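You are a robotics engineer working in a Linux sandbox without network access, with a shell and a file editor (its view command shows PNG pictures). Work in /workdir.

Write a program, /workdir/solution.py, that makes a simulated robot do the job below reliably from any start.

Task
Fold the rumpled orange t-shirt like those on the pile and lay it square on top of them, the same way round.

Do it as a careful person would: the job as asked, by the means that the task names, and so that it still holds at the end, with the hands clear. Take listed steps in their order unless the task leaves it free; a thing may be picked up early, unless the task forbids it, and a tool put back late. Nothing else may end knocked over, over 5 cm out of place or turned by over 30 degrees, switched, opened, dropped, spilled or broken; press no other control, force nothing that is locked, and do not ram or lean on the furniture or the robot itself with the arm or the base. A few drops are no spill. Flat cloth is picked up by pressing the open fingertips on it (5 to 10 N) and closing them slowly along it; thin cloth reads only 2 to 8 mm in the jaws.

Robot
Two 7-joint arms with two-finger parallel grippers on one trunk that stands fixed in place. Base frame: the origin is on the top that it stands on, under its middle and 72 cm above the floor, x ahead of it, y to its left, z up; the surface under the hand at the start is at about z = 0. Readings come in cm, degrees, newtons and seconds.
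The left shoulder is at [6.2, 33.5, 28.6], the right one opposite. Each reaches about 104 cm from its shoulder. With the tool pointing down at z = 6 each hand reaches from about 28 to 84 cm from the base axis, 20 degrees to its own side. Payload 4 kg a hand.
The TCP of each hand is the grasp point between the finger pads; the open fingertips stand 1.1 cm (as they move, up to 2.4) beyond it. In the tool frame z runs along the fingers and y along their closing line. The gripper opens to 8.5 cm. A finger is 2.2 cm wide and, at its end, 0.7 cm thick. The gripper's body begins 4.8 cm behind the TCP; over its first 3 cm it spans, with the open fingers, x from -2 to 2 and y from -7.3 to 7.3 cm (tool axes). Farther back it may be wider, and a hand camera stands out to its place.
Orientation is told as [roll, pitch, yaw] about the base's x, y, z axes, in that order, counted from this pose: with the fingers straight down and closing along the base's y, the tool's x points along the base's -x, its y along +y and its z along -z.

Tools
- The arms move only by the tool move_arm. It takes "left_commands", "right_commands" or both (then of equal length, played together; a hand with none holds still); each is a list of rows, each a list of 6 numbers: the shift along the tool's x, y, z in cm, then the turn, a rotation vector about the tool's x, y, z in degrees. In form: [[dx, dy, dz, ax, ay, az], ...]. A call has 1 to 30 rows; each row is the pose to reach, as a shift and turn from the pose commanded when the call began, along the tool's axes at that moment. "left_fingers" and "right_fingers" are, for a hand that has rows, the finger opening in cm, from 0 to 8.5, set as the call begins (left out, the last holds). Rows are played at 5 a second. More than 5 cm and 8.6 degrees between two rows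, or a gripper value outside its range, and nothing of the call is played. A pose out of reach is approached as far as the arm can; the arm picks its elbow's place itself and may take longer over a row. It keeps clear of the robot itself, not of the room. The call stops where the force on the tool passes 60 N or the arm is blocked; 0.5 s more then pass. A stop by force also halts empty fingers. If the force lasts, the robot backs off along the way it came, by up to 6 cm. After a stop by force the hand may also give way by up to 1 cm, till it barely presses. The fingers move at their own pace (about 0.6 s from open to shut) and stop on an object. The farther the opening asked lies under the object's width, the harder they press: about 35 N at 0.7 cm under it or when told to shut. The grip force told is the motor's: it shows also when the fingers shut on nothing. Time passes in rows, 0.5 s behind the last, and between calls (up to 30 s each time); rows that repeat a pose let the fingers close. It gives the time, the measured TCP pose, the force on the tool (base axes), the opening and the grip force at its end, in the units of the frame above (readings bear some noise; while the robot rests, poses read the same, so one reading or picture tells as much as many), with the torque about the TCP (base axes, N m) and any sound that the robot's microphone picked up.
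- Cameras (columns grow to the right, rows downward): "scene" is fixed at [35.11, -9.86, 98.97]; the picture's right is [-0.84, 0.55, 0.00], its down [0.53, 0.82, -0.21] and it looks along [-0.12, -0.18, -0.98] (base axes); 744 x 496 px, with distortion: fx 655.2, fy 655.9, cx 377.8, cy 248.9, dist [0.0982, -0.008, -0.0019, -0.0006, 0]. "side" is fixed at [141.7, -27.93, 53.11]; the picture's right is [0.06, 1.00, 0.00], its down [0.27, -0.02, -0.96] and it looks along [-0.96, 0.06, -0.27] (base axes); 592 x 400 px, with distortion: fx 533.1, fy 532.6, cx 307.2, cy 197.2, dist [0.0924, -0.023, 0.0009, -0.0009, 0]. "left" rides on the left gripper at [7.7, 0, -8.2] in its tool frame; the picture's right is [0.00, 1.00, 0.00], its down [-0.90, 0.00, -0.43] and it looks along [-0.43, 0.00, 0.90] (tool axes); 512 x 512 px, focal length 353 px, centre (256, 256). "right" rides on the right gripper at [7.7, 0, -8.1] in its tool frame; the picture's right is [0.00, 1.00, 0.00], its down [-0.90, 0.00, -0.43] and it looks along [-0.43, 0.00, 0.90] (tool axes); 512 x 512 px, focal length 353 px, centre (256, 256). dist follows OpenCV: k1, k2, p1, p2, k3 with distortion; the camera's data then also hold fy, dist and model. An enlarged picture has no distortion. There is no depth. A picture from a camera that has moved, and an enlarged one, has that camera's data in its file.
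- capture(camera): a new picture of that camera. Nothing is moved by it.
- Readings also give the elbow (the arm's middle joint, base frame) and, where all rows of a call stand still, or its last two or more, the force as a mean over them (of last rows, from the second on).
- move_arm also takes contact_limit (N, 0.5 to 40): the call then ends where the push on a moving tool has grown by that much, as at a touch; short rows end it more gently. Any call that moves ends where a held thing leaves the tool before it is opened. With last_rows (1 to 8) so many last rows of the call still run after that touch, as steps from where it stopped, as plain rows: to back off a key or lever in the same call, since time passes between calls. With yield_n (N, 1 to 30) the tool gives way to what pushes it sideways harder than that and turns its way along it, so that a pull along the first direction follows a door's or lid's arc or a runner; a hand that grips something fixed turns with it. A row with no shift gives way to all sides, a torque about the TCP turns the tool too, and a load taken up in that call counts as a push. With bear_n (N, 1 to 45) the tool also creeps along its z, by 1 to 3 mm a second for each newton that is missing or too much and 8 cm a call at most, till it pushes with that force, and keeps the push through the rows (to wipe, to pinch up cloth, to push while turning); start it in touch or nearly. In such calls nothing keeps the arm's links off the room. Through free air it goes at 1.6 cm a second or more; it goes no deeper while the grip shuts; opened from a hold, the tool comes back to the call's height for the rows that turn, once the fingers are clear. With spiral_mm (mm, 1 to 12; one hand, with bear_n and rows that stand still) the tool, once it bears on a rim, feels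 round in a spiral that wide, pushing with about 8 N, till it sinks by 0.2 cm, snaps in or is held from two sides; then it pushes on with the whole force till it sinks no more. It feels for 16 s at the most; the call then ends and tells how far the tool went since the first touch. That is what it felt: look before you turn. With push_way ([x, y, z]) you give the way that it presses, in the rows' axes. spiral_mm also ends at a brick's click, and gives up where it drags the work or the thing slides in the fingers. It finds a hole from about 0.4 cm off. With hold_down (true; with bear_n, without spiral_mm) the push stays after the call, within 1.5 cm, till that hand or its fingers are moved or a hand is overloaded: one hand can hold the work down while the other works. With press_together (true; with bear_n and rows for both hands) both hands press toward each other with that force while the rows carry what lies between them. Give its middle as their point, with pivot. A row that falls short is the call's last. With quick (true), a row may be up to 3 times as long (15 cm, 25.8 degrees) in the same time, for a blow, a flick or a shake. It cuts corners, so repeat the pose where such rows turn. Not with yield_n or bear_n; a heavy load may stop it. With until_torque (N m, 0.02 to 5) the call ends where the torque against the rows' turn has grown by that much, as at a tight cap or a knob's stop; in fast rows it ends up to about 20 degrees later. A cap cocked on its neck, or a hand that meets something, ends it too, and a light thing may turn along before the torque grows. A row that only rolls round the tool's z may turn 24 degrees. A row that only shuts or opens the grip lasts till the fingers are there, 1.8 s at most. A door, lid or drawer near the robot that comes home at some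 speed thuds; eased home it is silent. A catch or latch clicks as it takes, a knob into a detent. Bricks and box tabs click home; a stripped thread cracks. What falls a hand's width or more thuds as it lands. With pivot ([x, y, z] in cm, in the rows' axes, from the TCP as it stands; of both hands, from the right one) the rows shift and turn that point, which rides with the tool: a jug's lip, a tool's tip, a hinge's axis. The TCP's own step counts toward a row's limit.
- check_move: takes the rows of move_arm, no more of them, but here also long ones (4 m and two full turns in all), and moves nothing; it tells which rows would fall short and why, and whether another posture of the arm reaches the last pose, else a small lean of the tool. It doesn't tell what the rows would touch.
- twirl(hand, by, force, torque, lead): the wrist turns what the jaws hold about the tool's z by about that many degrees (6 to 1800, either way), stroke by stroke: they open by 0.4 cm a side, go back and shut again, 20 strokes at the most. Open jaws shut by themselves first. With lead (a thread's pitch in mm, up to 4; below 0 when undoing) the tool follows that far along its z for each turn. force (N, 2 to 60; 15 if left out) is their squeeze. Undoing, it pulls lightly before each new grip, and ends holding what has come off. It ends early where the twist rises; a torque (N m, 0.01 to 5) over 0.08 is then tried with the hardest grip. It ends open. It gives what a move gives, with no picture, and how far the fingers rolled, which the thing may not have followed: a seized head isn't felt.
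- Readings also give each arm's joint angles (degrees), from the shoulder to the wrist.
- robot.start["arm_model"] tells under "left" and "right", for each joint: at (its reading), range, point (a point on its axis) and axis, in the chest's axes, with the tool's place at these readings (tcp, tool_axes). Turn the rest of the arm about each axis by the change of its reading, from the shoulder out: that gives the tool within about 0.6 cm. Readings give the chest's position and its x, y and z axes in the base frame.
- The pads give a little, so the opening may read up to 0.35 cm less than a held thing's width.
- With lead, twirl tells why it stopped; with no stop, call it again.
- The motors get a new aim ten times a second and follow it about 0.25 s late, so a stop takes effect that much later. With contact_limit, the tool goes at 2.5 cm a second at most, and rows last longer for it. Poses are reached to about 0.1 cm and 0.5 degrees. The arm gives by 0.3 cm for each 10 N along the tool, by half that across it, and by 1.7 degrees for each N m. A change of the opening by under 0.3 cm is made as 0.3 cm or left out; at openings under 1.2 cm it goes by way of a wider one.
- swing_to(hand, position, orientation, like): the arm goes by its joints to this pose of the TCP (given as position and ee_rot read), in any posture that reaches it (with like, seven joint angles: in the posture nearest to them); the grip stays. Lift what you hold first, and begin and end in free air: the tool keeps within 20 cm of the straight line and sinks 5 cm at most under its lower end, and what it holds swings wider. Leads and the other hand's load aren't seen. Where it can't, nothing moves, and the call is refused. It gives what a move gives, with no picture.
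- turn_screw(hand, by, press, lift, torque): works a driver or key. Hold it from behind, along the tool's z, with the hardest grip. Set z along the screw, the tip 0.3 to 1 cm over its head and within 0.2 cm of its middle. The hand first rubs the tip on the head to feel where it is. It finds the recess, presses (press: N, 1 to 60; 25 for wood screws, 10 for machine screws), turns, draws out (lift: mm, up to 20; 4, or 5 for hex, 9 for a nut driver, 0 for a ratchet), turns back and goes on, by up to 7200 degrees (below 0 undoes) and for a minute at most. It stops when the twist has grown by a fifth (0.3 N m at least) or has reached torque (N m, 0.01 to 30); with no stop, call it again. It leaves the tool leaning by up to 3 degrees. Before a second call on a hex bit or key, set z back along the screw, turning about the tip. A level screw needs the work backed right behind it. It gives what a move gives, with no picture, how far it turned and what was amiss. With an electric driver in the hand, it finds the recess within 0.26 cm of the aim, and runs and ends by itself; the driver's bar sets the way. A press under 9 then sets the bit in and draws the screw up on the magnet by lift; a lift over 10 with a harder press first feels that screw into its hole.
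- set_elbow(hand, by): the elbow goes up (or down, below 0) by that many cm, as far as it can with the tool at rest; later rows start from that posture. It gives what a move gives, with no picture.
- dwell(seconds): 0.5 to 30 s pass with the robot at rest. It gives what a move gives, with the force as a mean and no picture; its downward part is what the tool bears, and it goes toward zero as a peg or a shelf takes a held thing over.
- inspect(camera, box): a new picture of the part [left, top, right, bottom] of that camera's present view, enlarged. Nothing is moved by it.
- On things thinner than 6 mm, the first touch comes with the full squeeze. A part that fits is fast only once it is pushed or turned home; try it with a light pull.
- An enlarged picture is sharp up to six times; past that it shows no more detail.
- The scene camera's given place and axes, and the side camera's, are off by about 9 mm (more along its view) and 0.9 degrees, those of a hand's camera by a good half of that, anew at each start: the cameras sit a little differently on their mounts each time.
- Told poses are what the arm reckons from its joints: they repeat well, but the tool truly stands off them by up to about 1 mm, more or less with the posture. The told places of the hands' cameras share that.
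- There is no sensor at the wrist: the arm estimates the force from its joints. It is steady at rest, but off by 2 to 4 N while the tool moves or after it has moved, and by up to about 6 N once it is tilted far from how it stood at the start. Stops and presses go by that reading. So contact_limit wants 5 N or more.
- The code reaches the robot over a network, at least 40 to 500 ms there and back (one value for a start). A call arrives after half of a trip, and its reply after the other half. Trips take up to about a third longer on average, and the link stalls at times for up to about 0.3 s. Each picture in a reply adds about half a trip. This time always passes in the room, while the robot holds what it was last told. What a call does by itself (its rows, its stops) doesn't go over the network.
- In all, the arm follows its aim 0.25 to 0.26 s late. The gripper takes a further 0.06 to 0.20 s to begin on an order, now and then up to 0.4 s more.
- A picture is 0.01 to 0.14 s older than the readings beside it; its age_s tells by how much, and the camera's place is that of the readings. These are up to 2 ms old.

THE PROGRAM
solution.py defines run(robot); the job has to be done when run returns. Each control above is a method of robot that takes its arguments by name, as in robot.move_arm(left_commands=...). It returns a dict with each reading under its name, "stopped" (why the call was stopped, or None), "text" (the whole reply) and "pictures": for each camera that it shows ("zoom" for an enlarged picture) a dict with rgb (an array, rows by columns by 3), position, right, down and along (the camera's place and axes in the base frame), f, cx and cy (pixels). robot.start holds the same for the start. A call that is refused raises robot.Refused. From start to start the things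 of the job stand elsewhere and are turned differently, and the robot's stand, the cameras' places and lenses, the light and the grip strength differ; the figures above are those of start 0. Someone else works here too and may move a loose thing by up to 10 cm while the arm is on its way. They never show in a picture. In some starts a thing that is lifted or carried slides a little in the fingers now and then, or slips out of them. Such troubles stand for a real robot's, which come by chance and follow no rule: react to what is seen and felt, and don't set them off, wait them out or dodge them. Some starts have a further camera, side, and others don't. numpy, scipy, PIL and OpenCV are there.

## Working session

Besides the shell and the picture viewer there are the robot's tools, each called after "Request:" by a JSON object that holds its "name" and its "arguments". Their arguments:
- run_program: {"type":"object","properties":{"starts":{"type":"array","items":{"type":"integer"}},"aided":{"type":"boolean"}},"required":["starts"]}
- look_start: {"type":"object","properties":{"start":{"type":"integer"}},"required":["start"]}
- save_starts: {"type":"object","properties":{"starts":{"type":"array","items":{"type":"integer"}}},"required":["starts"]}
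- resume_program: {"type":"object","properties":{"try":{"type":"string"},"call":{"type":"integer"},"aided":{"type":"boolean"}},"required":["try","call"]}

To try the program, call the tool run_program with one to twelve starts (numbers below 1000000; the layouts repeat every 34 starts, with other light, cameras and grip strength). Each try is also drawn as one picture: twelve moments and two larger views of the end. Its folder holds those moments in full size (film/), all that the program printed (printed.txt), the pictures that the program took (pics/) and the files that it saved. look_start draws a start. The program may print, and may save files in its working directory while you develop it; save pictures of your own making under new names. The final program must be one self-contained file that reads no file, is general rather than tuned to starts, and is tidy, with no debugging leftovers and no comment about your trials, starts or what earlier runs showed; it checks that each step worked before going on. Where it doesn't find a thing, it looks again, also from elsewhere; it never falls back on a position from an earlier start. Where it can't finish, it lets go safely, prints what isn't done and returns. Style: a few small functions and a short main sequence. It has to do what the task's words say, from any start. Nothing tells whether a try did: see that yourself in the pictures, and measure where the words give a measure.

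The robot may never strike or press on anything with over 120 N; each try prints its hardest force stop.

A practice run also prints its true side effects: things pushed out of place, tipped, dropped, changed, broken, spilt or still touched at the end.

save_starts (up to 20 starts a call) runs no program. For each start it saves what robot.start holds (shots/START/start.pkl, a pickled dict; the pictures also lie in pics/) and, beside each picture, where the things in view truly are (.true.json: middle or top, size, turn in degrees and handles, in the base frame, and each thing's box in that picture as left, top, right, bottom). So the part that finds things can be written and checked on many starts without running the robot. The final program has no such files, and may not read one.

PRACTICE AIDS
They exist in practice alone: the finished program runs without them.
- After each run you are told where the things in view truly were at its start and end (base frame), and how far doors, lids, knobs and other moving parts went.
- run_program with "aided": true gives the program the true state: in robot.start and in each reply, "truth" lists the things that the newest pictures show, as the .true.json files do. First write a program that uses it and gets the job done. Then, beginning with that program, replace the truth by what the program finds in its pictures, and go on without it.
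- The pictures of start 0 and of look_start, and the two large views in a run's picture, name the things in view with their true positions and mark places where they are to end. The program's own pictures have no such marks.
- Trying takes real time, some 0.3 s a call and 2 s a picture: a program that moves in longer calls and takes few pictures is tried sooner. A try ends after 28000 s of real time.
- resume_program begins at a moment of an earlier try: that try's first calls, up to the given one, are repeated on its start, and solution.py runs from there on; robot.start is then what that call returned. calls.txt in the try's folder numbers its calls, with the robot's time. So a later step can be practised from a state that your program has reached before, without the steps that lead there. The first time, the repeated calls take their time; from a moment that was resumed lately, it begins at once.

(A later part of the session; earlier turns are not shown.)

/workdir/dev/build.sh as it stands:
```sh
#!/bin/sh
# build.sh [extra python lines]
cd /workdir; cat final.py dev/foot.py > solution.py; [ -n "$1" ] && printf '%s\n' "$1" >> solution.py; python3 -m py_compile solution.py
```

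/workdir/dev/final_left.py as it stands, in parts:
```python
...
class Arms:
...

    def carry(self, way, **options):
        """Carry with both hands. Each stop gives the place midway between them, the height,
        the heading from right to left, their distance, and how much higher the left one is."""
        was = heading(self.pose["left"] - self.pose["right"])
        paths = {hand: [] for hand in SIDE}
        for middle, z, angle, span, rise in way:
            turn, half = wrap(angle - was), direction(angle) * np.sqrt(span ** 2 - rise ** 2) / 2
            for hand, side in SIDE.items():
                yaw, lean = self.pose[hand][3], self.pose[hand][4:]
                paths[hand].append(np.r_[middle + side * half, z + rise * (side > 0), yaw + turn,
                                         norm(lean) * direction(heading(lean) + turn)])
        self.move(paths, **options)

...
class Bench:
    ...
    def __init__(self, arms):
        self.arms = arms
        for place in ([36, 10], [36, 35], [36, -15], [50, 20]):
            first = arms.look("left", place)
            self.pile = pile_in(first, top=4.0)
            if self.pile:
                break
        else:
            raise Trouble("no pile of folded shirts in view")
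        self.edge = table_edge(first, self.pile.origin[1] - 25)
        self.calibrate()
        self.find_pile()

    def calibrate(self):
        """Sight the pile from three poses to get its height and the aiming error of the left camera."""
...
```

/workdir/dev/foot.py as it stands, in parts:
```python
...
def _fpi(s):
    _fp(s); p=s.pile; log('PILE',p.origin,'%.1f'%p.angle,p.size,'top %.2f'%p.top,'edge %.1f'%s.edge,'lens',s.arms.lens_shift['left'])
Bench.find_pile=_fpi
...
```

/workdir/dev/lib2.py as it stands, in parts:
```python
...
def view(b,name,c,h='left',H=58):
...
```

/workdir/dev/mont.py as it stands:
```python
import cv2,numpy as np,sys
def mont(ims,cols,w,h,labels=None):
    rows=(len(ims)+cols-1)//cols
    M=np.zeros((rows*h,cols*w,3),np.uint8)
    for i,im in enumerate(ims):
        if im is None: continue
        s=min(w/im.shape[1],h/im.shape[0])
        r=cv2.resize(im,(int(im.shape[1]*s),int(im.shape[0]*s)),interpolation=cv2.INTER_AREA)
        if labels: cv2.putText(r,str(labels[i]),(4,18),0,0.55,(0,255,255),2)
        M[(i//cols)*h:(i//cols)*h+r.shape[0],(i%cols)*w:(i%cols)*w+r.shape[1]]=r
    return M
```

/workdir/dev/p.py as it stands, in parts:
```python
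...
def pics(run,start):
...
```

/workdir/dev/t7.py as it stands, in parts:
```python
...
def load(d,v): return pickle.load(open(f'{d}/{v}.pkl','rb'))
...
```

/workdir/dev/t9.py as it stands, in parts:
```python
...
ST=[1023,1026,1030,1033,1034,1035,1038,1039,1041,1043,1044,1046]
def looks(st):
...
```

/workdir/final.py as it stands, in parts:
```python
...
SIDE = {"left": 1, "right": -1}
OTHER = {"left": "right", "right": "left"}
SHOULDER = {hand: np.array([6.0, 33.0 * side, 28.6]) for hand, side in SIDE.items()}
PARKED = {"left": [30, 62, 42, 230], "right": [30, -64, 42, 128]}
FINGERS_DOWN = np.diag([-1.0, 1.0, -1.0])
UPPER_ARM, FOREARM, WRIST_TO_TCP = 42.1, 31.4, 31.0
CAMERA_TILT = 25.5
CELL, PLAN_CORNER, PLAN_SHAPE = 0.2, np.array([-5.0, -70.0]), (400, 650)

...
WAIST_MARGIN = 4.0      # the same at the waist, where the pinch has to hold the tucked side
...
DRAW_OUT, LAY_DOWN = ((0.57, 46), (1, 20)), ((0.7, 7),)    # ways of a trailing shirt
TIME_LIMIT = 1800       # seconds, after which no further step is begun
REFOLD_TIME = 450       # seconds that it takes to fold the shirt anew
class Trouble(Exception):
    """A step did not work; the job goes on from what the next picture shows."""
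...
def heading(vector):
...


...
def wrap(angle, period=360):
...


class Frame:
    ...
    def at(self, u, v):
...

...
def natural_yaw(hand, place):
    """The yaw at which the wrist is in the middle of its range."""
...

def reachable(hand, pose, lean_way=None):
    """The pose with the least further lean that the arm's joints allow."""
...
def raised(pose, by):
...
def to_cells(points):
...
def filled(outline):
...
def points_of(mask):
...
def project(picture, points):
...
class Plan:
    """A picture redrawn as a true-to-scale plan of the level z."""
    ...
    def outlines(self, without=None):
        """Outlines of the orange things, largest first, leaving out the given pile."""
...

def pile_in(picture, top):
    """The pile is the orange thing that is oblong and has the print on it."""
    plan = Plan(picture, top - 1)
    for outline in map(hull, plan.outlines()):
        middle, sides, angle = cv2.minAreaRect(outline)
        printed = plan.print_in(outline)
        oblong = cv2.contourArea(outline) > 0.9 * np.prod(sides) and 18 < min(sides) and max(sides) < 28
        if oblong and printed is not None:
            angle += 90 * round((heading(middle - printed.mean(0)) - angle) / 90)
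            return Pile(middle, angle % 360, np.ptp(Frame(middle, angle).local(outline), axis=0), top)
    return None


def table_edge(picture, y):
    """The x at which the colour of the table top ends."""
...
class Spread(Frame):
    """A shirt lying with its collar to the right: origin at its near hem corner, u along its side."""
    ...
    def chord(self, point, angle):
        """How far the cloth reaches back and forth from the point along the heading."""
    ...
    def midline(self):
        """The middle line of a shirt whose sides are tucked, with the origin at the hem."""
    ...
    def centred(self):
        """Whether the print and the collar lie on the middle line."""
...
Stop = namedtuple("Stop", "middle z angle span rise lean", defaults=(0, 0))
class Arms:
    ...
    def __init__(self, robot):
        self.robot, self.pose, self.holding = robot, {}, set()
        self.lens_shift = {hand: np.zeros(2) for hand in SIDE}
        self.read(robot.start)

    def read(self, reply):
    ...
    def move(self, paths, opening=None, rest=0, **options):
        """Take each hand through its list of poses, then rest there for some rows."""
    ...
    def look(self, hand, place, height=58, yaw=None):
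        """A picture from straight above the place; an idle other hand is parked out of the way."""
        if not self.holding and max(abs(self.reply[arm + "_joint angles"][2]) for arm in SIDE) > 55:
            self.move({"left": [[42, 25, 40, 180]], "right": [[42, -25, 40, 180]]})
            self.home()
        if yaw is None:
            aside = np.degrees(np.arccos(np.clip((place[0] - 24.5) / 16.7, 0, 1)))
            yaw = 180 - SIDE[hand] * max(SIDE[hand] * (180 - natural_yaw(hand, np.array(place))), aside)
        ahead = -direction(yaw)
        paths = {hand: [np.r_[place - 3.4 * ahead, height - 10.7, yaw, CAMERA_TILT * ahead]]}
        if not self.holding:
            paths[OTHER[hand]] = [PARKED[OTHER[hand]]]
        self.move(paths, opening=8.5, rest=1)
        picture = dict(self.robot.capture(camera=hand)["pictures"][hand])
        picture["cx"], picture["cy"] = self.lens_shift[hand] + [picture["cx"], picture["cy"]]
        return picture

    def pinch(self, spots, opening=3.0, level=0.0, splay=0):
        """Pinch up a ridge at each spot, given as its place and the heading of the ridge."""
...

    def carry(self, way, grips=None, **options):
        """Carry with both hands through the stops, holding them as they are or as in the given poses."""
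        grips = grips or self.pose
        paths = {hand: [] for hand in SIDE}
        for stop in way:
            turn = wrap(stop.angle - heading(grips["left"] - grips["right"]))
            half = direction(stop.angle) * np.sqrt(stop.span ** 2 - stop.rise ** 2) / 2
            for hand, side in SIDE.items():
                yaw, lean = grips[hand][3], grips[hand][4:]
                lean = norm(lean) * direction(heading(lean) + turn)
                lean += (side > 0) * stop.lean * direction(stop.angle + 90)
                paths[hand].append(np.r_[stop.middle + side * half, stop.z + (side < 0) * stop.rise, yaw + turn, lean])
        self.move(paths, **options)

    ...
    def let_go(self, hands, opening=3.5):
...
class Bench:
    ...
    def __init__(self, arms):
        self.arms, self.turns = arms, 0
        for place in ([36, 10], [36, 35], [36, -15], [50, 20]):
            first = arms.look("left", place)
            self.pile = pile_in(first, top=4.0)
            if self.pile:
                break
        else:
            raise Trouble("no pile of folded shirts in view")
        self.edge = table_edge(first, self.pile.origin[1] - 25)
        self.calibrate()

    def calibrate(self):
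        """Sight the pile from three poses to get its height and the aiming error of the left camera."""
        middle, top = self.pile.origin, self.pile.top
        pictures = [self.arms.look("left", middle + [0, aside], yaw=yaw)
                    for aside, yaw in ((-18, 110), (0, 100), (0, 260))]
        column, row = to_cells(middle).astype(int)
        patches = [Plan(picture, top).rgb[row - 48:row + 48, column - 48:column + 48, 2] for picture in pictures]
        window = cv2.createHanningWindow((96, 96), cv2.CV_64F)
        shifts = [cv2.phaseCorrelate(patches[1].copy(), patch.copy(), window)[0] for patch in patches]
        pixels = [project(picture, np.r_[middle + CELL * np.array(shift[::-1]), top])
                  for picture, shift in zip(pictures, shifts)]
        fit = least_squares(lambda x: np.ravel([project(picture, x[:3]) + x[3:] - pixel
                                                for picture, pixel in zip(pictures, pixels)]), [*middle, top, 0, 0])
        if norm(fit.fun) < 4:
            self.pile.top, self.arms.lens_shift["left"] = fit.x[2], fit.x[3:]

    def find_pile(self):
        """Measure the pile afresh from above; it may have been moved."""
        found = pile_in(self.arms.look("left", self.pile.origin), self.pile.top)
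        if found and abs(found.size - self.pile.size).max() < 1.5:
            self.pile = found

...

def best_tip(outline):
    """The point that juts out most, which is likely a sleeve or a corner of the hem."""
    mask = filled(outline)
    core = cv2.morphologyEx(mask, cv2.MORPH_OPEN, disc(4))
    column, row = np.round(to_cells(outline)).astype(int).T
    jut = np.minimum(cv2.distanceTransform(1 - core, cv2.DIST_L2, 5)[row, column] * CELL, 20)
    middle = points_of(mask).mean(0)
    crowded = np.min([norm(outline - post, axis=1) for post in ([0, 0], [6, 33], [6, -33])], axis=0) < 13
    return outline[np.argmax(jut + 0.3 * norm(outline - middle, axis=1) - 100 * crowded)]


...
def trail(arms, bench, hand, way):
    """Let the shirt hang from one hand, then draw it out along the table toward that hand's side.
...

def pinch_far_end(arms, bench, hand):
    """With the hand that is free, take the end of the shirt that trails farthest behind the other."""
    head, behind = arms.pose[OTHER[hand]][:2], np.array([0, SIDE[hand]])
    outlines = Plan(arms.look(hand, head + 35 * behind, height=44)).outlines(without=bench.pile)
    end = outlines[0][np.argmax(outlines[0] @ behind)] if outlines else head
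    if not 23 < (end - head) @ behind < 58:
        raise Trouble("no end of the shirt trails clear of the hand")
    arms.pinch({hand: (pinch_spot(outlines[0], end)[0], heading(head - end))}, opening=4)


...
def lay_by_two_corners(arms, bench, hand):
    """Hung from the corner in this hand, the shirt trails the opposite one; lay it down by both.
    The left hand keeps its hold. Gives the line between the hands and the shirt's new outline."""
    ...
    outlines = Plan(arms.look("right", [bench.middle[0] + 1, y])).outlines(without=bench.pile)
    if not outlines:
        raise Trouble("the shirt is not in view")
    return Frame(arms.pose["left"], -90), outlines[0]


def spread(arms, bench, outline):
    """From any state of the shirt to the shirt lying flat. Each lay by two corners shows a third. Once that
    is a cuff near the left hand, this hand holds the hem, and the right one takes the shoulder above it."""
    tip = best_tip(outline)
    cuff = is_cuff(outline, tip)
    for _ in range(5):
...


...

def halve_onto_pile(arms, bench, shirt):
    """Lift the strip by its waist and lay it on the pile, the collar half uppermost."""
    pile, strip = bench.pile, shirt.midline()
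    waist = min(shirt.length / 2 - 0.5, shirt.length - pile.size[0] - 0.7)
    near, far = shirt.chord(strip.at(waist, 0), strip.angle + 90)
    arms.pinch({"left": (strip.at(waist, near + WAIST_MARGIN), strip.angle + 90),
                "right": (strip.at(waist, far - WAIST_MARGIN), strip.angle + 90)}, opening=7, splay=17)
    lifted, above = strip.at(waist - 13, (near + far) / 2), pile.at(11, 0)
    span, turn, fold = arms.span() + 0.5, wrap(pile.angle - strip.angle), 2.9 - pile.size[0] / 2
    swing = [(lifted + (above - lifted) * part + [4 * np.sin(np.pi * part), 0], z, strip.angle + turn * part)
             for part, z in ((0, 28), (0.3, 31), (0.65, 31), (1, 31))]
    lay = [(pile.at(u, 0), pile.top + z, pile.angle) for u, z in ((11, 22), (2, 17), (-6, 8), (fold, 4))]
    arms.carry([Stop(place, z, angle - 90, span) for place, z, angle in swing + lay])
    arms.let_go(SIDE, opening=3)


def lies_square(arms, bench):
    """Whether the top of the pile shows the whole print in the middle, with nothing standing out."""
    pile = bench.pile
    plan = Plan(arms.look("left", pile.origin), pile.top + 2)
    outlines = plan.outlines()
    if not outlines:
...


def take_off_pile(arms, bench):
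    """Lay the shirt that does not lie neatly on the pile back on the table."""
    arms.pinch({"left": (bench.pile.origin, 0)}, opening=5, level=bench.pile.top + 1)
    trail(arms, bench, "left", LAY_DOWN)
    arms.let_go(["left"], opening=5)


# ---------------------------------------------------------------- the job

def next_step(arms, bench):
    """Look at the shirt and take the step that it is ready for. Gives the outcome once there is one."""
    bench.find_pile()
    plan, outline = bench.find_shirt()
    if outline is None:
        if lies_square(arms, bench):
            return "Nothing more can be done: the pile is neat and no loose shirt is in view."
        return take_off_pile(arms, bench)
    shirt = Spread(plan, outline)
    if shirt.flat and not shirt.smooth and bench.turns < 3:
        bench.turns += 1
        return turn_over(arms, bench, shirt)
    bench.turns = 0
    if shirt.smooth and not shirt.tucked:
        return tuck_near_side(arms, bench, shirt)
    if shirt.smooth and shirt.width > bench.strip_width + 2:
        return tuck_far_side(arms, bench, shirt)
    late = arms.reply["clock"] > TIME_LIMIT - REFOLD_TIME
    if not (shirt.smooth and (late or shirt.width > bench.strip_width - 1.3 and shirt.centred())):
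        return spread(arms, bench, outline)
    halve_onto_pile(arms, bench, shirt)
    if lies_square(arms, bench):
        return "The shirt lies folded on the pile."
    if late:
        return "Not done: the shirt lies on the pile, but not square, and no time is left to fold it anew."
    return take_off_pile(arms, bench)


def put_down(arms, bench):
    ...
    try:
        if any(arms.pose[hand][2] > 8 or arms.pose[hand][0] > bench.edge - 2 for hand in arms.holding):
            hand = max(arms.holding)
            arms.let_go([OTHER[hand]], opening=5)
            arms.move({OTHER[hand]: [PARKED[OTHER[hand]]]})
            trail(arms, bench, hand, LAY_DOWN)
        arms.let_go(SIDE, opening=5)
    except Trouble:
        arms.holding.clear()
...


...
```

```bash
cd /workdir; grep -E 'HOLD|PILE|PINCH|LOOK v0[5-9]|^ +[0-9]+ l ' runs/030_start1041/log.txt | grep -v -E 'HOLD [0-9]+ (left|right)' | sed -E 's/F \[[^]]*\]//' | tail -32 | cut -c1-170; grep -E 'HOLD [0-9]+ right' runs/030_start1041/log.txt; python3 - <<'E'
import sys,pickle; sys.path.insert(0,'/workdir/dev')
from p import *
ims=[];names=[]
for c in range(3):
  for k in range(7):
    fs=sorted(glob.glob('/workdir/runs/030_start1041/h*.pkl')); p=pickle.load(open(fs[3*k+c],'rb'))[0]
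    ims.append(p['rgb'][...,::-1].copy()); names.append(fs[3*k+c][-7:-4])
cv2.imwrite('/workdir/dev/v.png',mont(ims,7,280,280,names))
E
```

```text
    6 l [35.1 16.9 47.4]  w 8.51 n 5 t500 r2 [ 17  -9   7  89 -20  85  58] 
    8 l [35.7 35.1 47.4]  w 8.51 n 6 t503 r2 [  4   0  33  82 -24 105 103] 
    10 l [35.8 28.2 47.2]  w 8.51 n 22 t509 r5 [  24    2   -9   79   25  107 -107] 
    12 l [34.  34.1 47.3]  w 8.51 n 18 t515 r4 [ 34 -21  37  93  -6  86  48] 
LOOK v05 call 13 left [36.3 31.7] 58 ([[47.9, 15.0, 0.2], [36.1, 14.5, 0.5], [45.5, -22.6, 0.1], [38.1, -20.7, 0.7]], [42.2, -30.3, 0.2], 0.55, 2.4) ([37.0, 32.3, 3.1], 9
PILE [36.7 32.4] 180.0 [23.  20.8] top 2.34 edge 56.7 lens [2.2 3. ]
    14 l [34.7  0.4 47.2]  w 8.51 n 9 t518 r2 [41 -1 -6 82  0 73  0] 
LOOK v06 call 15 left [37.  -2.1] 58 ([[47.9, 15.0, 0.2], [36.1, 14.5, 0.5], [45.5, -22.6, 0.1], [38.1, -20.7, 0.7]], [42.2, -30.3, 0.2], 0.55, 2.4) None
    16 l [34.5 -5.8  3.6]  w 7.04 n 18 t524 r9 [ 67  40   6 109  27  24 -87] 
    17 l [35.  -6.   2.1]  w 7.17 n 9 t527 r18 [ 67  43   6 108  28  22 -87] 
    18 l [35.1 -6.1  3. ]  w 0.7 n 3 t533 r66 [ 67  41   7 109  28  22 -87] 
    19 l [34.9 -5.8  3.5]  w 0.64 n 1 t534 r13 [ 67  41   6 108  27  24 -86] 
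PINCH {'left': ([34.4, -6.0], 0, 0.64), 'right': ([46.6, -6.1], 0, 0.64)} span 11.5
    20 l [34.6  7.  28. ]  w 0.64 n 7 t537 r25 [ 53   5   0 108  16  56 -61] 
HOLD 9 scene [40.6  7. ] 28 [([37.0, 32.3, 3.1], 91.0), ([36.2, 31.8, 1.0], 89.0)]
    24 l [34.1 17.3 31.1]  w 0.64 n 4 t541 r22 [ 57 -11  22 117   7  55 -11] 
HOLD 12 scene [39.4 14.6] 31 [([37.0, 32.3, 3.1], 91.0), ([36.2, 31.8, 1.0], 89.0)]
    28 l [31.4 28.6 31.1]  w 0.64 n 5 t546 r22 [ 64 -25  47 120   8  65  37] 
HOLD 15 scene [34.5 23.5] 31 [([37.0, 32.3, 3.1], 91.0), ([36.2, 31.8, 1.0], 89.0)]
    32 l [25.7 38.5 30.9]  w 0.64 n 5 t549 r18 [ 71 -44  56 116  19  85  65] 
HOLD 18 scene [25.7 32.4] 31 [([37.0, 32.3, 3.1], 91.0), ([36.2, 31.8, 1.0], 89.0)]
    36 l [25.7 38.3 24.4]  w 0.64 n 2 t552 r12 [ 74 -46  63 125  24  75  65] 
HOLD 21 scene [25.7 32.4] 24.338327243027813 [([37.0, 32.3, 3.1], 91.0), ([36.2, 31.8, 1.0], 89.0)]
    40 l [34.7 38.5 19.3]  w 0.64 n 3 t556 r22 [ 93 -47  84 121  33  65  64] 
HOLD 24 scene [34.7 32.4] 19.338327243027813 [([37.0, 32.3, 3.1], 91.0), ([36.2, 31.8, 1.0], 89.0)]
    44 l [46.  38.2  7.2]  w 0.64 n 5 t560 r49 [115 -60 107 112  50  54  59] 
HOLD 27 scene [45.3 32.4] 6.338327243027814 [([33.7, 31.9, 3.1], 95.0), ([33.2, 30.9, 1.0], 93.0)]
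    48 l [45.8 38.4  7. ]  w 3.01 n 3 t566 r35 [115 -60 107 111  50  54  59] 
    49 l [45.3 38.5 18.4]  w 3.04 n 3 t568 r19 [110 -52  95 105  38  68  63] 
    50 l [42.1 25.1 40. ]  w 3.04 n 13 t572 r5 [136 -13 112  82  12  92 -23] 
    52 l [45. 25. 35.]  w 3.04 n 0 t581 r5 [ 12  11   1  85   0  82 -11] 
    53 l [34.2 34.7 47.3]  w 8.51 n 11 t584 r3 [ -2 -14  18  93 -17  89  62] 
HOLD 8 right [40.6  7. ] 28 [([37.0, 32.3, 3.1], 91.0), ([36.2, 31.8, 1.0], 89.0)]
HOLD 11 right [39.4 14.6] 31 [([37.0, 32.3, 3.1], 91.0), ([36.2, 31.8, 1.0], 89.0)]
HOLD 14 right [34.5 23.5] 31 [([37.0, 32.3, 3.1], 91.0), ([36.2, 31.8, 1.0], 89.0)]
HOLD 17 right [25.7 32.4] 31 [([37.0, 32.3, 3.1], 91.0), ([36.2, 31.8, 1.0], 89.0)]
HOLD 20 right [25.7 32.4] 24.338327243027813 [([37.0, 32.3, 3.1], 91.0), ([36.2, 31.8, 1.0], 89.0)]
HOLD 23 right [34.7 32.4] 19.338327243027813 [([37.0, 32.3, 3.1], 91.0), ([36.2, 31.8, 1.0], 89.0)]
HOLD 26 right [45.3 32.4] 6.338327243027814 [([33.7, 31.9, 3.1], 95.0), ([33.2, 30.9, 1.0], 93.0)]
```

View /workdir/dev/v.png

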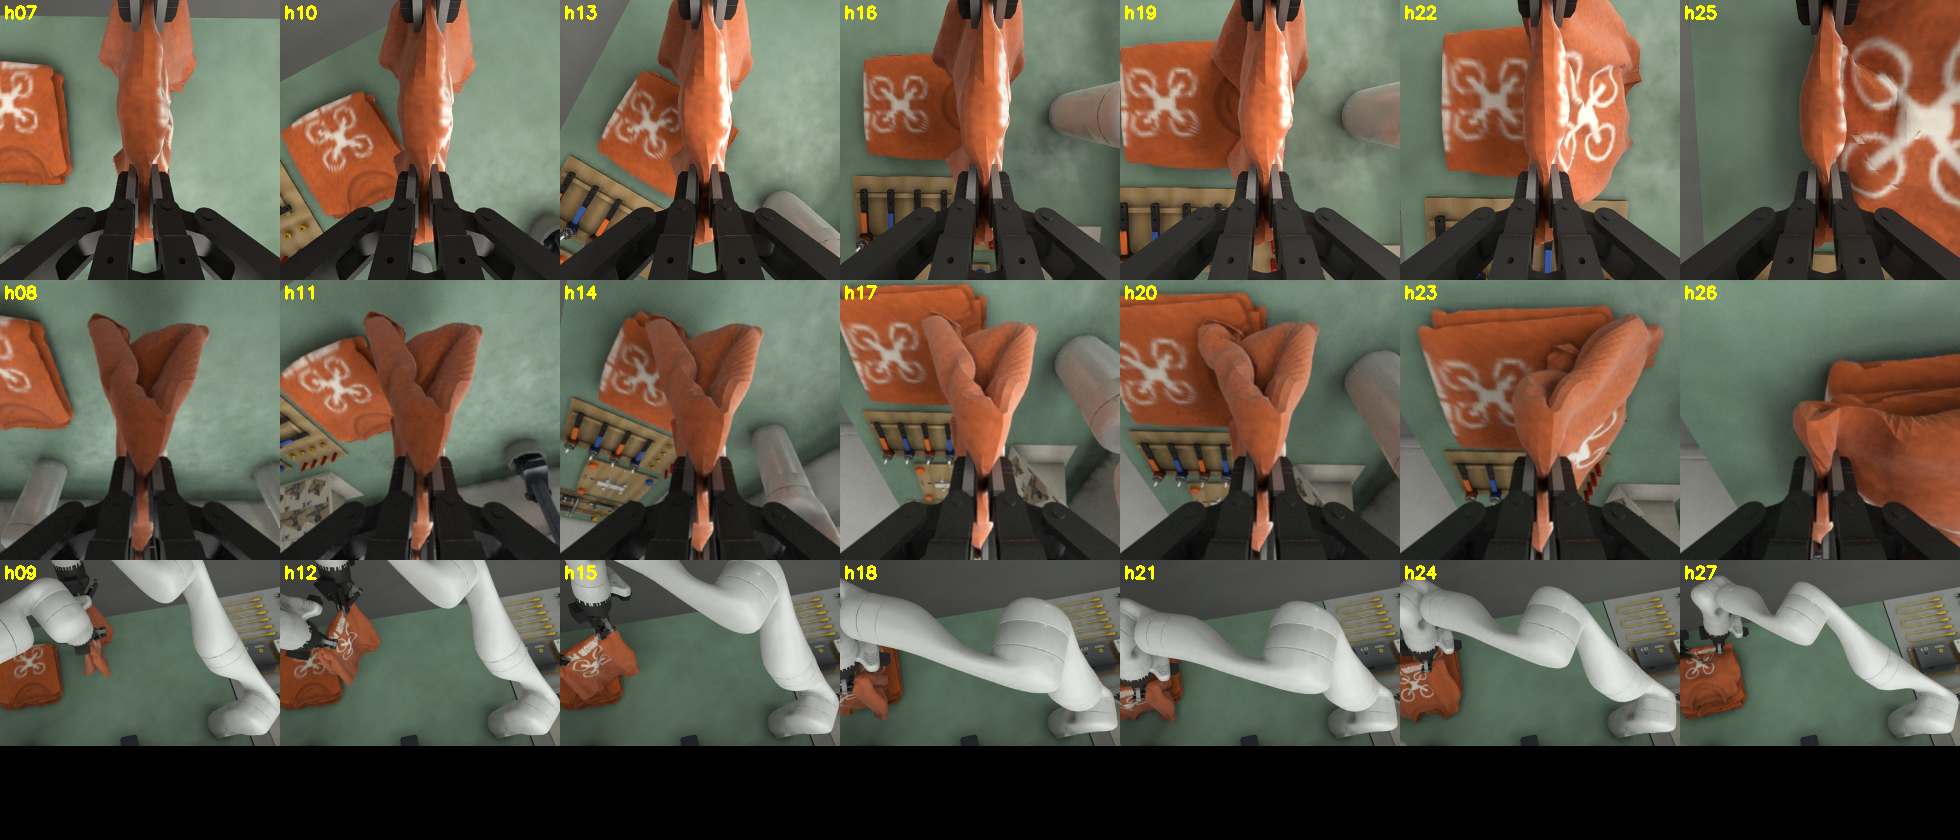

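```bash
cd /workdir; cat > dev/c1.py <<'E'
import sys; sys.path.insert(0,'/workdir/dev')
from p import *
from t9 import ST
def calib(pictures,middle,top=4.,ch=2):
    column, row = to_cells(middle).astype(int)
    patches = [Plan(picture, top).rgb[row - 48:row + 48, column - 48:column + 48, ch] for picture in pictures]
    window = cv2.createHanningWindow((96, 96), cv2.CV_64F)
    R=[cv2.phaseCorrelate(patches[1].copy(), patch.copy(), window) for patch in patches]; shifts=[r[0] for r in R]
    pixels = [project(picture, np.r_[middle + CELL * np.array(shift[::-1]), top]) for picture, shift in zip(pictures, shifts)]
    fit = least_squares(lambda x: np.ravel([project(picture, x[:3]) + x[3:] - pixel for picture, pixel in zip(pictures, pixels)]), [*middle, top, 0, 0])
    return fit,np.array(shifts)*CELL,[r[1] for r in R],patches
if __name__=='__main__':
  np.set_printoptions(precision=2); ims=[]
  for run,st in [(27,s) for s in ST]+[(30,1041)]:
    P=pics(run,st)
    if run==30: P=[pickle.load(open(f'/workdir/runs/030_start1041/v0{k}.pkl','rb'))[0] for k in (1,2,3,4)]
    f=pile_in(P[0],4.); fit,sh,q,pa=calib(P[1:4],f.origin)
    print(st,fit.x,'res %.1f'%norm(fit.fun),sh[0],sh[2],np.array(q),'edge %.1f'%table_edge(P[0],f.origin[1]-25),[p.get('age_s') for p in P[1:4]])
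    ims.append(np.hstack(pa).astype('u1'))
  cv2.imwrite('/workdir/dev/v.png',mont([cv2.cvtColor(i,cv2.COLOR_GRAY2BGR) for i in ims],4,400,134))
E
sed -i '2a import pickle' dev/c1.py; python3 dev/c1.py; grep -h -m1 PILE runs/02[234]_start*/log.txt | grep -o 'top.*' | tr '\n' ';'
```

```text
top 3.52 edge 58.0 lens [ 0.7 -0.6];top 4.16 edge 48.3 lens [-5.9  1.8];top 4.56 edge 48.3 lens [ 0.4 -1. ];top 3.16 edge 52.1 lens [0.2 3.5];top 3.57 edge 52.7 lens [1.5 0.2];top 3.56 edge 58.2 lens [ 0.4 -1.5];top 3.41 edge 57.9 lens [ 0.7 -0.3];top 3.78 edge 47.4 lens [0.2 4.8];top 2.93 edge 57.6 lens [-3.   4.5];top 3.19 edge 58.0 lens [ 1.1 -1.3];top 3.60 edge 52.7 lens [1.5 0.2];top 2.76 edge 52.9 lens [-2.6 -2.5];top 3.78 edge 53.3 lens [-4.8  3.5];top 3.85 edge 58.2 lens [-2.8  1.2];top 3.47 edge 59.3 lens [-4.9 -6.2];top 4.03 edge 58.7 lens [-6.6  2.9];top 3.00 edge 47.7 lens [2.  0.8];top 3.52 edge 47.9 lens [0.9 0.3];Traceback (most recent call last):
  File "/workdir/dev/c1.py", line 18, in <module>
    f=pile_in(P[0],4.); fit,sh,q,pa=calib(P[1:4],f.origin)
                                                 ^^^^^^^^
AttributeError: 'NoneType' object has no attribute 'origin'
```

View /workdir/dev/v.png

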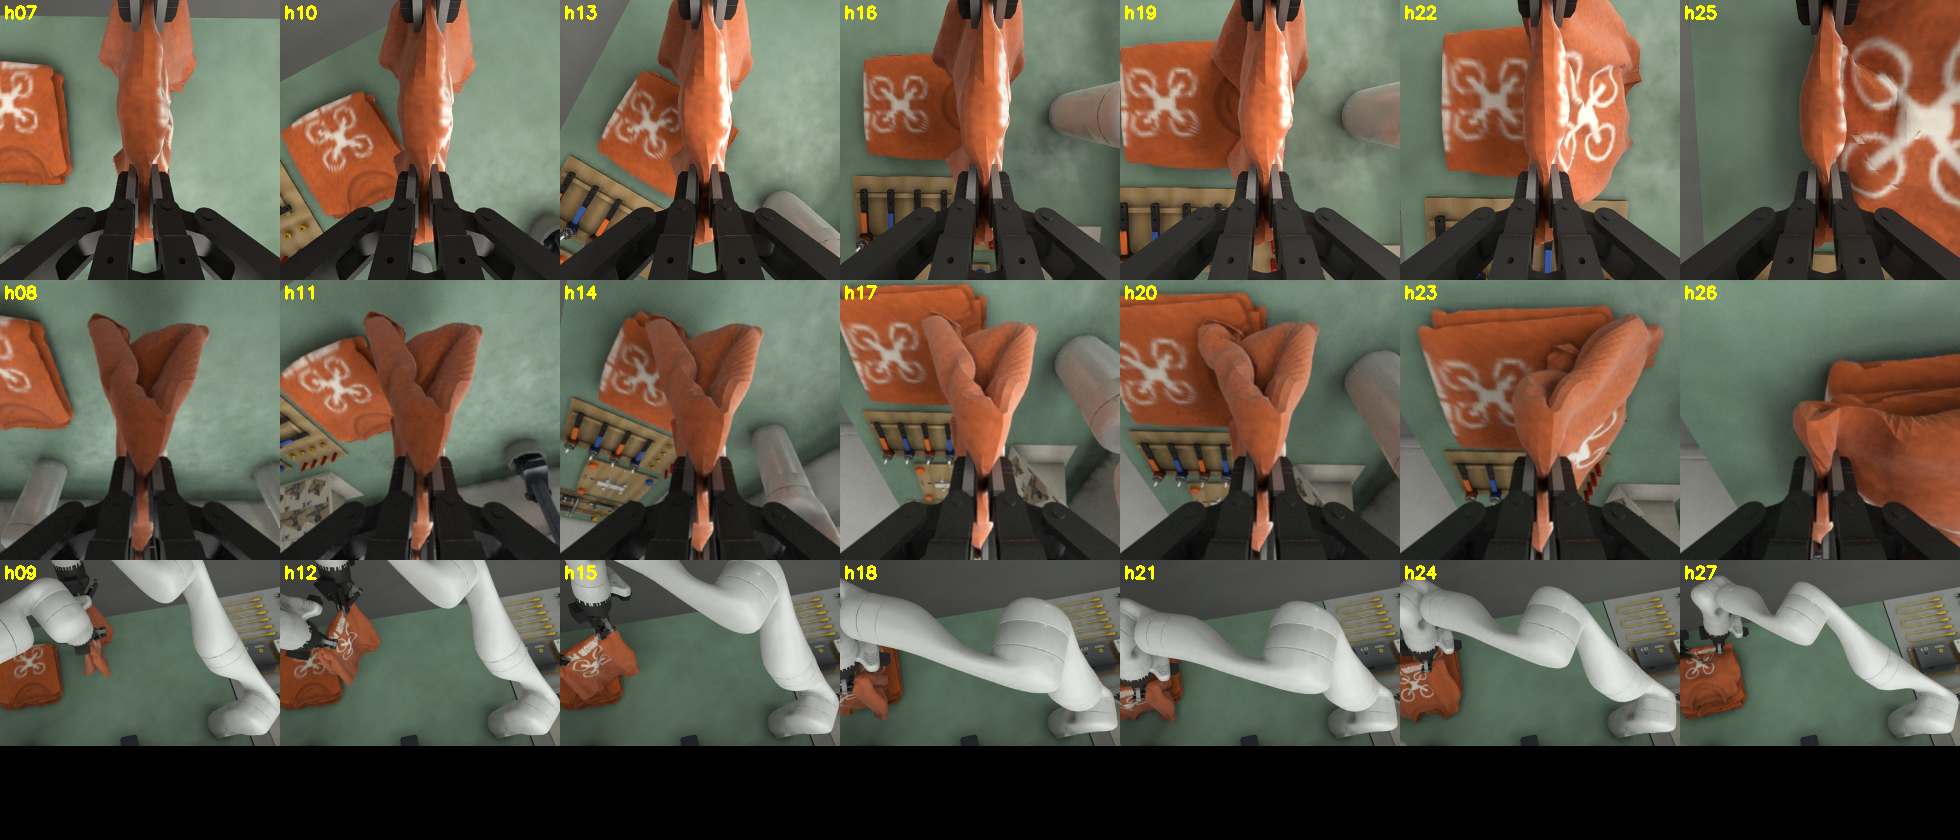

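```bash
cd /workdir && python3 - <<'E'
s=open('dev/c1.py').read()
s=s.replace("    f=pile_in(P[0],4.); fit","    if pile_in(P[0],4.) is None: P=P[1:]; print('  second look',end=' ')\n    f=pile_in(P[0],4.); fit").replace(",[p.get('age_s') for p in P[1:4]])",")")
open('dev/c1.py','w').write(s)
E
python3 dev/c1.py; grep -E '^ +(44|48) [lr] ' runs/030_start1041/log.txt | cut -c1-80;  grep -h -A16 'STEP halve' runs/02[34]_start*/log.txt | grep -E '^ +[0-9]+ l ' | grep -A1 -E ' n 30 ' | cut -c1-72
```

```text
  second look 1023 [37.02 32.18  2.55  2.95  0.  ] res 0.6 [-0.55  0.15] [-0.01  0.95] [1.02 1.   1.02] edge 57.1
1026 [36.36 31.68  3.55  0.61  1.03] res 1.5 [-0.16 -0.35] [-0.28  0.02] [0.91 1.   0.9 ] edge 57.9
1030 [36.8  26.69  2.94  1.49 -0.97] res 0.0 [-0.38  0.04] [0.29 0.44] [0.9  1.   0.97] edge 57.7
1033 [36.69 32.7   4.58 -1.89  0.32] res 0.6 [0.24 0.1 ] [-0.11 -0.51] [1.06 1.   1.04] edge 58.7
  second look 1034 [36.91 32.48  3.73 -4.24 -1.25] res 0.2 [ 0.03 -0.03] [ 0.38 -1.29] [0.88 1.   0.86] edge 59.1
1035 [26.68 31.93  3.12 -0.88  2.46] res 0.6 [-0.28 -0.15] [-0.71 -0.32] [0.91 1.   0.98] edge 47.8
1038 [36.82 22.16  3.04 -2.38 -0.14] res 0.1 [-0.26 -0.03] [ 0.06 -0.73] [0.93 1.   0.95] edge 58.2
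1039 [26.22 32.33  4.86  0.28  2.63] res 1.2 [0.29 0.18] [-0.79  0.21] [0.96 1.   0.96] edge 47.8
1041 [36.68 31.3   2.34  2.22  2.97] res 0.4 [-0.61  0.04] [-0.9   0.72] [0.88 1.   0.9 ] edge 56.7
  second look 1043 [36.44 32.55  4.71 -6.14  2.11] res 1.3 [0.38 0.17] [-0.65 -1.72] [1.02 1.   0.93] edge 58.3
1044 [37.15 31.63  3.06  2.65 -3.03] res 0.2 [-0.35  0.15] [0.9  0.82] [0.97 1.   0.94] edge 57.9
1046 [31.83 16.82  3.33  2.29  4.17] res 0.6 [-0.31  0.04] [-1.25  0.7 ] [0.9  1.   0.89] edge 52.0
1041 [36.78 31.28  2.34  2.2   3.04] res 0.5 [-0.62  0.05] [-0.93  0.72] [0.86 1.   0.9 ] edge 56.7
    44 l [46.  38.2  7.2] F [10.3, -0.8, 17.3] w 0.64 n 5 t560 r49 [115 -60 107 
    44 r [46.  26.5  7.3] F [7.9, 1.6, 13.0] w 0.61 n 5 t560 r49 [  54   58    7
    48 l [45.8 38.4  7. ] F [2.6, -0.2, 0.0] w 3.01 n 3 t566 r35 [115 -60 107 11
    48 r [45.7 26.8  7.6] F [2.5, 3.1, 3.7] w 3.01 n 3 t566 r35 [  54   58    7 
    150 l [44.1 38.4  9.6] F [-2.4, 0.9, -0.9] w 0.64 n 30 t416 r80 [ -7
    151 l [45.5 38.3  7.7] F [-4.4, 1.0, 5.2] w 0.64 n 1 t417 r14 [ -8  
--
    119 l [34.  37.8  9.9] F [-0.5, -1.2, 2.6] w 0.76 n 30 t296 r97 [ -6
    120 l [35.4 37.9  7.9] F [-2.8, -1.1, 4.9] w 0.8 n 1 t297 r14 [ -66 
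--
    114 l [39.4 32.7  9.6] F [0.7, 1.3, -0.5] w 0.67 n 30 t273 r85 [  0 
    115 l [40.7 32.8  7.8] F [-0.9, 0.4, 5.1] w 0.7 n 1 t274 r9 [ -2  30
--
    146 l [39.4 33.   9.7] F [-0.4, -0.5, 1.4] w 0.64 n 30 t372 r106 [ -
    147 l [40.7 33.   8. ] F [-1.9, -1.3, 6.7] w 0.68 n 1 t373 r14 [ -4 
--
    105 l [44.1 27.7  9.8] F [0.4, -0.6, 0.5] w 0.53 n 30 t256 r126 [  9
    106 l [45.3 27.7  7.9] F [-0.5, -0.4, 2.1] w 0.53 n 1 t257 r15 [  8 
--
    202 l [34.  38.1  9.4] F [-2.5, -0.7, 2.0] w 0.71 n 30 t497 r83 [ -6
    203 l [35.4 38.1  7.7] F [-2.8, -0.6, 3.9] w 0.77 n 1 t498 r10 [ -67
```

```bash
cd /workdir && python3 - <<'E'
s=open('final.py').read()
def rep(a,b):
    global s
    assert s.count(a)==1,(s.count(a),a)
    s=s.replace(a,b)
rep('''CAMERA_TILT = 25.5
''','''CAMERA_TILT, OPEN_TIPS = 25.5, 1.1
''')
rep('''        self.lens_shift = {hand: np.zeros(2) for hand in SIDE}
''','''        self.camera_error = {hand: np.zeros(3) for hand in SIDE}    # columns, rows, and cm along the view
''')
rep('''        picture["cx"], picture["cy"] = self.lens_shift[hand] + [picture["cx"], picture["cy"]]
        return picture
''','''        error = self.camera_error[hand]
        picture["cx"], picture["cy"] = picture["cx"] + error[0], picture["cy"] + error[1]
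        picture["position"] = picture["position"] + error[2] * np.array(picture["along"])
        return picture

    def feel_height(self, hand, place, below):
        """The height of a surface somewhat below the given one, found by a light touch."""
        pose = reachable(hand, [*place, below + OPEN_TIPS, natural_yaw(hand, place)])
        self.move({hand: [pose]}, opening=8.5)
        self.move({hand: [self.pose[hand]]}, rest=24, bear_n=7)
        height = self.pose[hand][2] - OPEN_TIPS
        self.move({hand: [raised(self.pose[hand], 10)]})
        return height
''')
a=s.index('        self.arms, self.turns = arms, 0'); b=s.index('    def calibrate(')
s=s[:a]+'''        self.arms = arms
        self.turns, self.last_hold, self.stacked = 0, [], False
        for place in ([36, 10], [36, 35], [36, -15], [50, 20]):
            self.pile = pile_in(arms.look("left", place), top=4.0)
            if self.pile:
                break
        else:
            raise Trouble("no pile of folded shirts in view")
        self.calibrate()
        beside = self.pile.origin[1] - 25
        self.edge = table_edge(arms.look("left", [36, beside]), beside)

'''+s[b:]
rep('''        """Sight the pile from three poses to get its height and the aiming error of the left camera."""
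''','''        """Sight the pile from three poses and touch it, to get its height and the errors of the left camera."""
''')
rep('''        if norm(fit.fun) < 4:
            self.pile.top, self.arms.lens_shift["left"] = fit.x[2], fit.x[3:]
''','''        seen, aim = (fit.x[2], fit.x[3:]) if norm(fit.fun) < 4 else (top, (0, 0))
        felt = self.arms.feel_height("left", middle, below=seen + 3.5)
        self.pile.top = felt if abs(felt - seen) < 2.5 else seen
        self.arms.camera_error["left"] = np.r_[aim, seen - self.pile.top]
''')
rep('''        found = pile_in(self.arms.look("left", self.pile.origin), self.pile.top)
        if found and abs(found.size - self.pile.size).max() < 1.5:
''','''        found = pile_in(self.arms.look("left", self.pile.origin), self.pile.top, near=self.pile.origin)
        if found and abs(found.size - self.pile.size).max() < 2:
''')
rep('''def pile_in(picture, top):
    """The pile is the orange thing that is oblong and has the print on it."""
''','''def pile_in(picture, top, near=None):
    """The pile is the orange thing that is oblong and has the print on it, near its last place if it had one."""
''')
rep('''        if oblong and printed is not None:
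''','''        if oblong and printed is not None and (near is None or norm(middle - near) < 14):
''')
rep('''def best_tip(outline):
    """The point that juts out most, which is likely a sleeve or a corner of the hem."""
''','''def best_tip(outline, shunned):
    """The point that juts out most, which is likely a sleeve or a corner of the hem,
    away from the robot's posts and from the shunned places."""
''')
rep('''for post in ([0, 0], [6, 33], [6, -33])], axis=0) < 13''','''for post in POSTS + shunned], axis=0) < 13''')
rep('''PARKED = {''','''POSTS = [[0, 0], [6, 33], [6, -33]]
PARKED = {''')
rep('''def pinch_far_end(''','''def lay_down(arms, bench, hand):
    """Lay the shirt that hangs from one hand on the free stretch; this hold is not to be taken again."""
    trail(arms, bench, hand, LAY_DOWN)
    bench.last_hold = [arms.pose[hand][:2]]
    arms.let_go([hand], opening=5)


def pinch_far_end(''')
rep('''    if not outlines:
        raise Trouble("the shirt is not in view")
    return Frame''','''    if not outlines or np.sum(points_of(filled(outlines[0]))[:, 0] < bench.edge - 6) * CELL ** 2 < 230:
        raise Trouble("too little of the shirt lies on the table")
    return Frame''')
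rep('''    tip = best_tip(outline)
''','''    tip, bench.last_hold = best_tip(outline, bench.last_hold), []
''')
a=s.index('def halve_onto_pile('); b=s.index('def lies_square(')
s=s[:a]+'''def halve_onto_pile(arms, bench, shirt):
    """Lift the strip by its waist and lay it on the pile, the collar half uppermost.
    Close to its own post the left hand leans, which keeps that arm's joints inside their ranges."""
    pile, strip = bench.pile, shirt.midline()
    waist = min(shirt.length / 2 - 0.5, shirt.length - pile.size[0] - 0.7)
    near, far = shirt.chord(strip.at(waist, 0), strip.angle + 90)
    arms.pinch({"left": (strip.at(waist, near + WAIST_MARGIN), strip.angle + 90),
                "right": (strip.at(waist, far - WAIST_MARGIN), strip.angle + 90)}, opening=7, splay=17)
    lifted, above = strip.at(waist - 13, (near + far) / 2), pile.at(11, 0)
    span, turn, lean = arms.span() + 0.5, wrap(pile.angle - strip.angle), np.clip(4 * (26 - above[0]), 0, 45)
    swing = [Stop(lifted + (above - lifted) * part + [4 * np.sin(np.pi * part), 0], z,
                  strip.angle - 90 + turn * part, span, lean=lean * part)
             for part, z in ((0, 28), (0.3, 31), (0.65, 31), (1, 31))]
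    lay = [Stop(pile.at(u, 0), pile.top + z, pile.angle - 90, span, lean=lean * part)
           for u, z, part in ((11, 21.6, 1), (2, 16.6, 0.55), (-6, 7.6, 0.15), (2.9 - pile.size[0] / 2, 3.8, 0))]
    bench.stacked = True
    arms.carry(swing + lay)
    arms.let_go(SIDE, opening=3)


'''+s[b:]
rep('''    trail(arms, bench, "left", LAY_DOWN)
    arms.let_go(["left"], opening=5)
''','''    lay_down(arms, bench, "left")
''')
rep('''    if outline is None:
        if lies_square(arms, bench):
            return "Nothing more can be done: the pile is neat and no loose shirt is in view."
        return take_off_pile(arms, bench)
    shirt = Spread(plan, outline)
''','''    if outline is None:
        return check_pile(arms, bench) if bench.stacked else "Not done: the shirt is nowhere in view."
    shirt, bench.stacked = Spread(plan, outline), False
''')
rep('''    late = arms.reply["clock"] > TIME_LIMIT - REFOLD_TIME
    if not (shirt.smooth and (late or shirt.width > bench.strip_width - 1.3 and shirt.centred())):
        return spread(arms, bench, outline)
    halve_onto_pile(arms, bench, shirt)
    if lies_square(arms, bench):
        return "The shirt lies folded on the pile."
    if late:
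        return "Not done: the shirt lies on the pile, but not square, and no time is left to fold it anew."
    return take_off_pile(arms, bench)
''','''    if shirt.smooth and (is_late(arms) or shirt.width > bench.strip_width - 1.3 and shirt.centred()):
        halve_onto_pile(arms, bench, shirt)
        return check_pile(arms, bench)
    return spread(arms, bench, outline)
''')
a=s.index('def take_off_pile('); b=s.index('def next_step(')
s=s[:a]+'''# ---------------------------------------------------------------- the job

def is_late(arms):
    return arms.reply["clock"] > TIME_LIMIT - REFOLD_TIME


def check_pile(arms, bench):
    """Gives the outcome if the shirt is to stay on the pile; otherwise lays it back on the table."""
    if lies_square(arms, bench):
        return "The shirt lies folded on the pile."
    if is_late(arms):
        return "Not done: the shirt does not lie square on the pile, and no time is left to fold it anew."
    bench.stacked = False
    arms.pinch({"left": (bench.pile.origin, 0)}, opening=5, level=bench.pile.top + 1)
    return lay_down(arms, bench, "left")


'''+s[b:]
rep('''        if any(arms.pose[hand][2] > 8 or arms.pose[hand][0] > bench.edge - 2 for hand in arms.holding):
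            hand = max(arms.holding)
            arms.let_go([OTHER[hand]], opening=5)
            arms.move({OTHER[hand]: [PARKED[OTHER[hand]]]})
            trail(arms, bench, hand, LAY_DOWN)
        arms.let_go(SIDE, opening=5)
''','''        if any(arms.pose[hand][2] > 8 or arms.pose[hand][0] > bench.edge - 6 for hand in arms.holding):
            hand = max(arms.holding)
            arms.let_go([OTHER[hand]], opening=5)
            arms.move({OTHER[hand]: [PARKED[OTHER[hand]]]})
            lay_down(arms, bench, hand)
        else:
            arms.let_go(SIDE, opening=5)
''')
rep('''    def carry(self, way, grips=None, **options):
        """Carry with both hands through the stops, holding them as they are or as in the given poses."""
        grips = grips or self.pose
        paths = {hand: [] for hand in SIDE}
        for stop in way:
            turn = wrap(stop.angle - heading(grips["left"] - grips["right"]))
''','''    def carry(self, way, **options):
        """Carry with both hands through the stops; the hands turn with the line between them."""
        paths = {hand: [] for hand in SIDE}
        for stop in way:
            turn = wrap(stop.angle - heading(self.pose["left"] - self.pose["right"]))
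''')
rep('''grips[hand][3], grips[hand][4:]''','''self.pose[hand][3], self.pose[hand][4:]''')
rep('''                paths[hand].append(np.r_[stop.middle + side * half, stop.z + (side < 0) * stop.rise, yaw + turn, lean])
''','''                z = stop.z + (side < 0) * stop.rise
                paths[hand].append(np.r_[stop.middle + side * half, z, yaw + turn, lean])
''')
open('final.py','w').write(s)
f=open('dev/foot.py').read().replace("s.arms.lens_shift['left']","s.arms.camera_error['left']").replace('take_off_pile','lay_down'); open('dev/foot.py','w').write(f)
E
awk 'length>116{print FILENAME": "FNR": "length}' final.py
cat > dev/c2.py <<'E'
import sys; sys.path.insert(0,'/workdir/dev')
from c1 import *
from t9 import looks
import t4
A=[]
for st in ST:
    P=pics(27,st)
    if pile_in(P[0],4.) is None: P=P[1:]
    f=pile_in(P[0],4.); fit=calib(P[1:4],f.origin)[0]; py=f.origin[1]
    def cor(p):
        p=dict(p); p['cx']+=fit.x[3]; p['cy']+=fit.x[4]; p['position']=p['position']+(fit.x[2]-4.05)*p['along']; return p
    g=pile_in(cor(P[4]),4.05); edge=round((g.origin[0]+21-48)/5)*5+48
    sh=[p for k,p,_ in looks(st) if k=='shirt'][0]
    print(st,'edge %.1f -> %.1f / %.1f'%(table_edge(P[0],py-25),table_edge(cor(P[0]),py-25),table_edge(cor(sh),py-38)),'pile',g.origin,f.size,g.size)
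    for kind,p,pile in looks(st):
        if kind=='diag':
            o=Plan(p).outlines(without=pile)
            A.append((int(np.sum(points_of(filled(o[0]))[:,0]<edge-6)*CELL**2) if o else 0,st,p['call']))
print(sorted(A)[:10],len(A))
E
python3 dev/c2.py
```

```text
1023 edge 57.1 -> 58.1 / 58.2 pile [36.8 32.4] [22.2 20.2] [22.8 20.8]
1026 edge 57.9 -> 58.3 / 58.3 pile [36.9 32.1] [22.8 21.6] [23. 21.]
1030 edge 57.7 -> 58.2 / 58.1 pile [36.7 27.2] [22.4 21. ] [23.  20.8]
1033 edge 58.7 -> 58.3 / 58.3 pile [36.7 32.4] [23. 22.] [23.  20.8]
1034 edge 59.1 -> 58.7 / 58.4 pile [36.9 32.1] [23.2 20.8] [23. 21.]
1035 edge 47.8 -> 48.2 / 48.1 pile [26.8 32.2] [22.5 21.6] [23.2 21.2]
1038 edge 58.2 -> 58.3 / 58.3 pile [36.9 22.2] [22.8 21.2] [23.  21.2]
1039 edge 47.8 -> 47.9 / 47.9 pile [26.5 32.3] [23.2 22.2] [23. 21.]
1041 edge 56.7 -> 57.9 / 57.9 pile [36.7 32.3] [22.4 21. ] [23. 21.]
1043 edge 58.3 -> 57.5 / 58.1 pile [36.7 32.1] [23.3 21.2] [22.9 21. ]
1044 edge 57.9 -> 58.3 / 58.3 pile [36.9 32.3] [22.8 21.4] [23.3 21.1]
1046 edge 52.0 -> 52.9 / 53.1 pile [31.9 17.2] [22.6 20.8] [23.  20.8]
[(0, 1034, 69), (259, 1046, 342), (296, 1046, 218), (352, 1034, 42), (353, 1033, 63), (379, 1044, 66), (392, 1026, 109), (397, 1023, 304), (400, 1044, 39), (401, 1033, 39)] 73
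```

```bash
cd /workdir; dev/build.sh "_D.limit=9999; _D.stop_at_end=False"
```

```text
(no output)
```

Request:
{"name": "resume_program", "arguments": {"try": "027_start1041", "call": 174, "aided": true}}

```text
start 1041: the program ran to its end; ended at 568 s after 32 calls; force stops 0; side effects: none; picture: runs/031_start1041/film.png
truly, at the start (base frame, cm): orange t-shirt middle [27.3, -7.4, 3.3], its own corners (two of the hem, then the upper outer ends) [[31.0, -3.7, 3.5], [31.3, -6.2, 0.1], [25.6, -11.1, 0.1], [27.9, 4.6, 1.1]], the middle of its top edge [21.4, -5.2, 0.2], 18% lying open; folded orange t-shirt middle [37.0, 32.3, 3.1], turned 91.0 degrees
truly, at the end (base frame, cm): orange t-shirt middle [36.9, 32.1, 5.7], its own corners (two of the hem, then the upper outer ends) [[31.8, 24.8, 6.6], [27.8, 37.5, 4.7], [29.1, 31.3, 4.7], [31.2, 31.5, 5.5]], the middle of its top edge [24.8, 31.0, 3.6], 28% lying open; wiring chart middle [5.1, -70.0, 13.3], turned 90.0 degrees; folded orange t-shirt middle [37.1, 32.3, 3.1], turned 91.0 degrees
The shirt lies folded on the pile.
```

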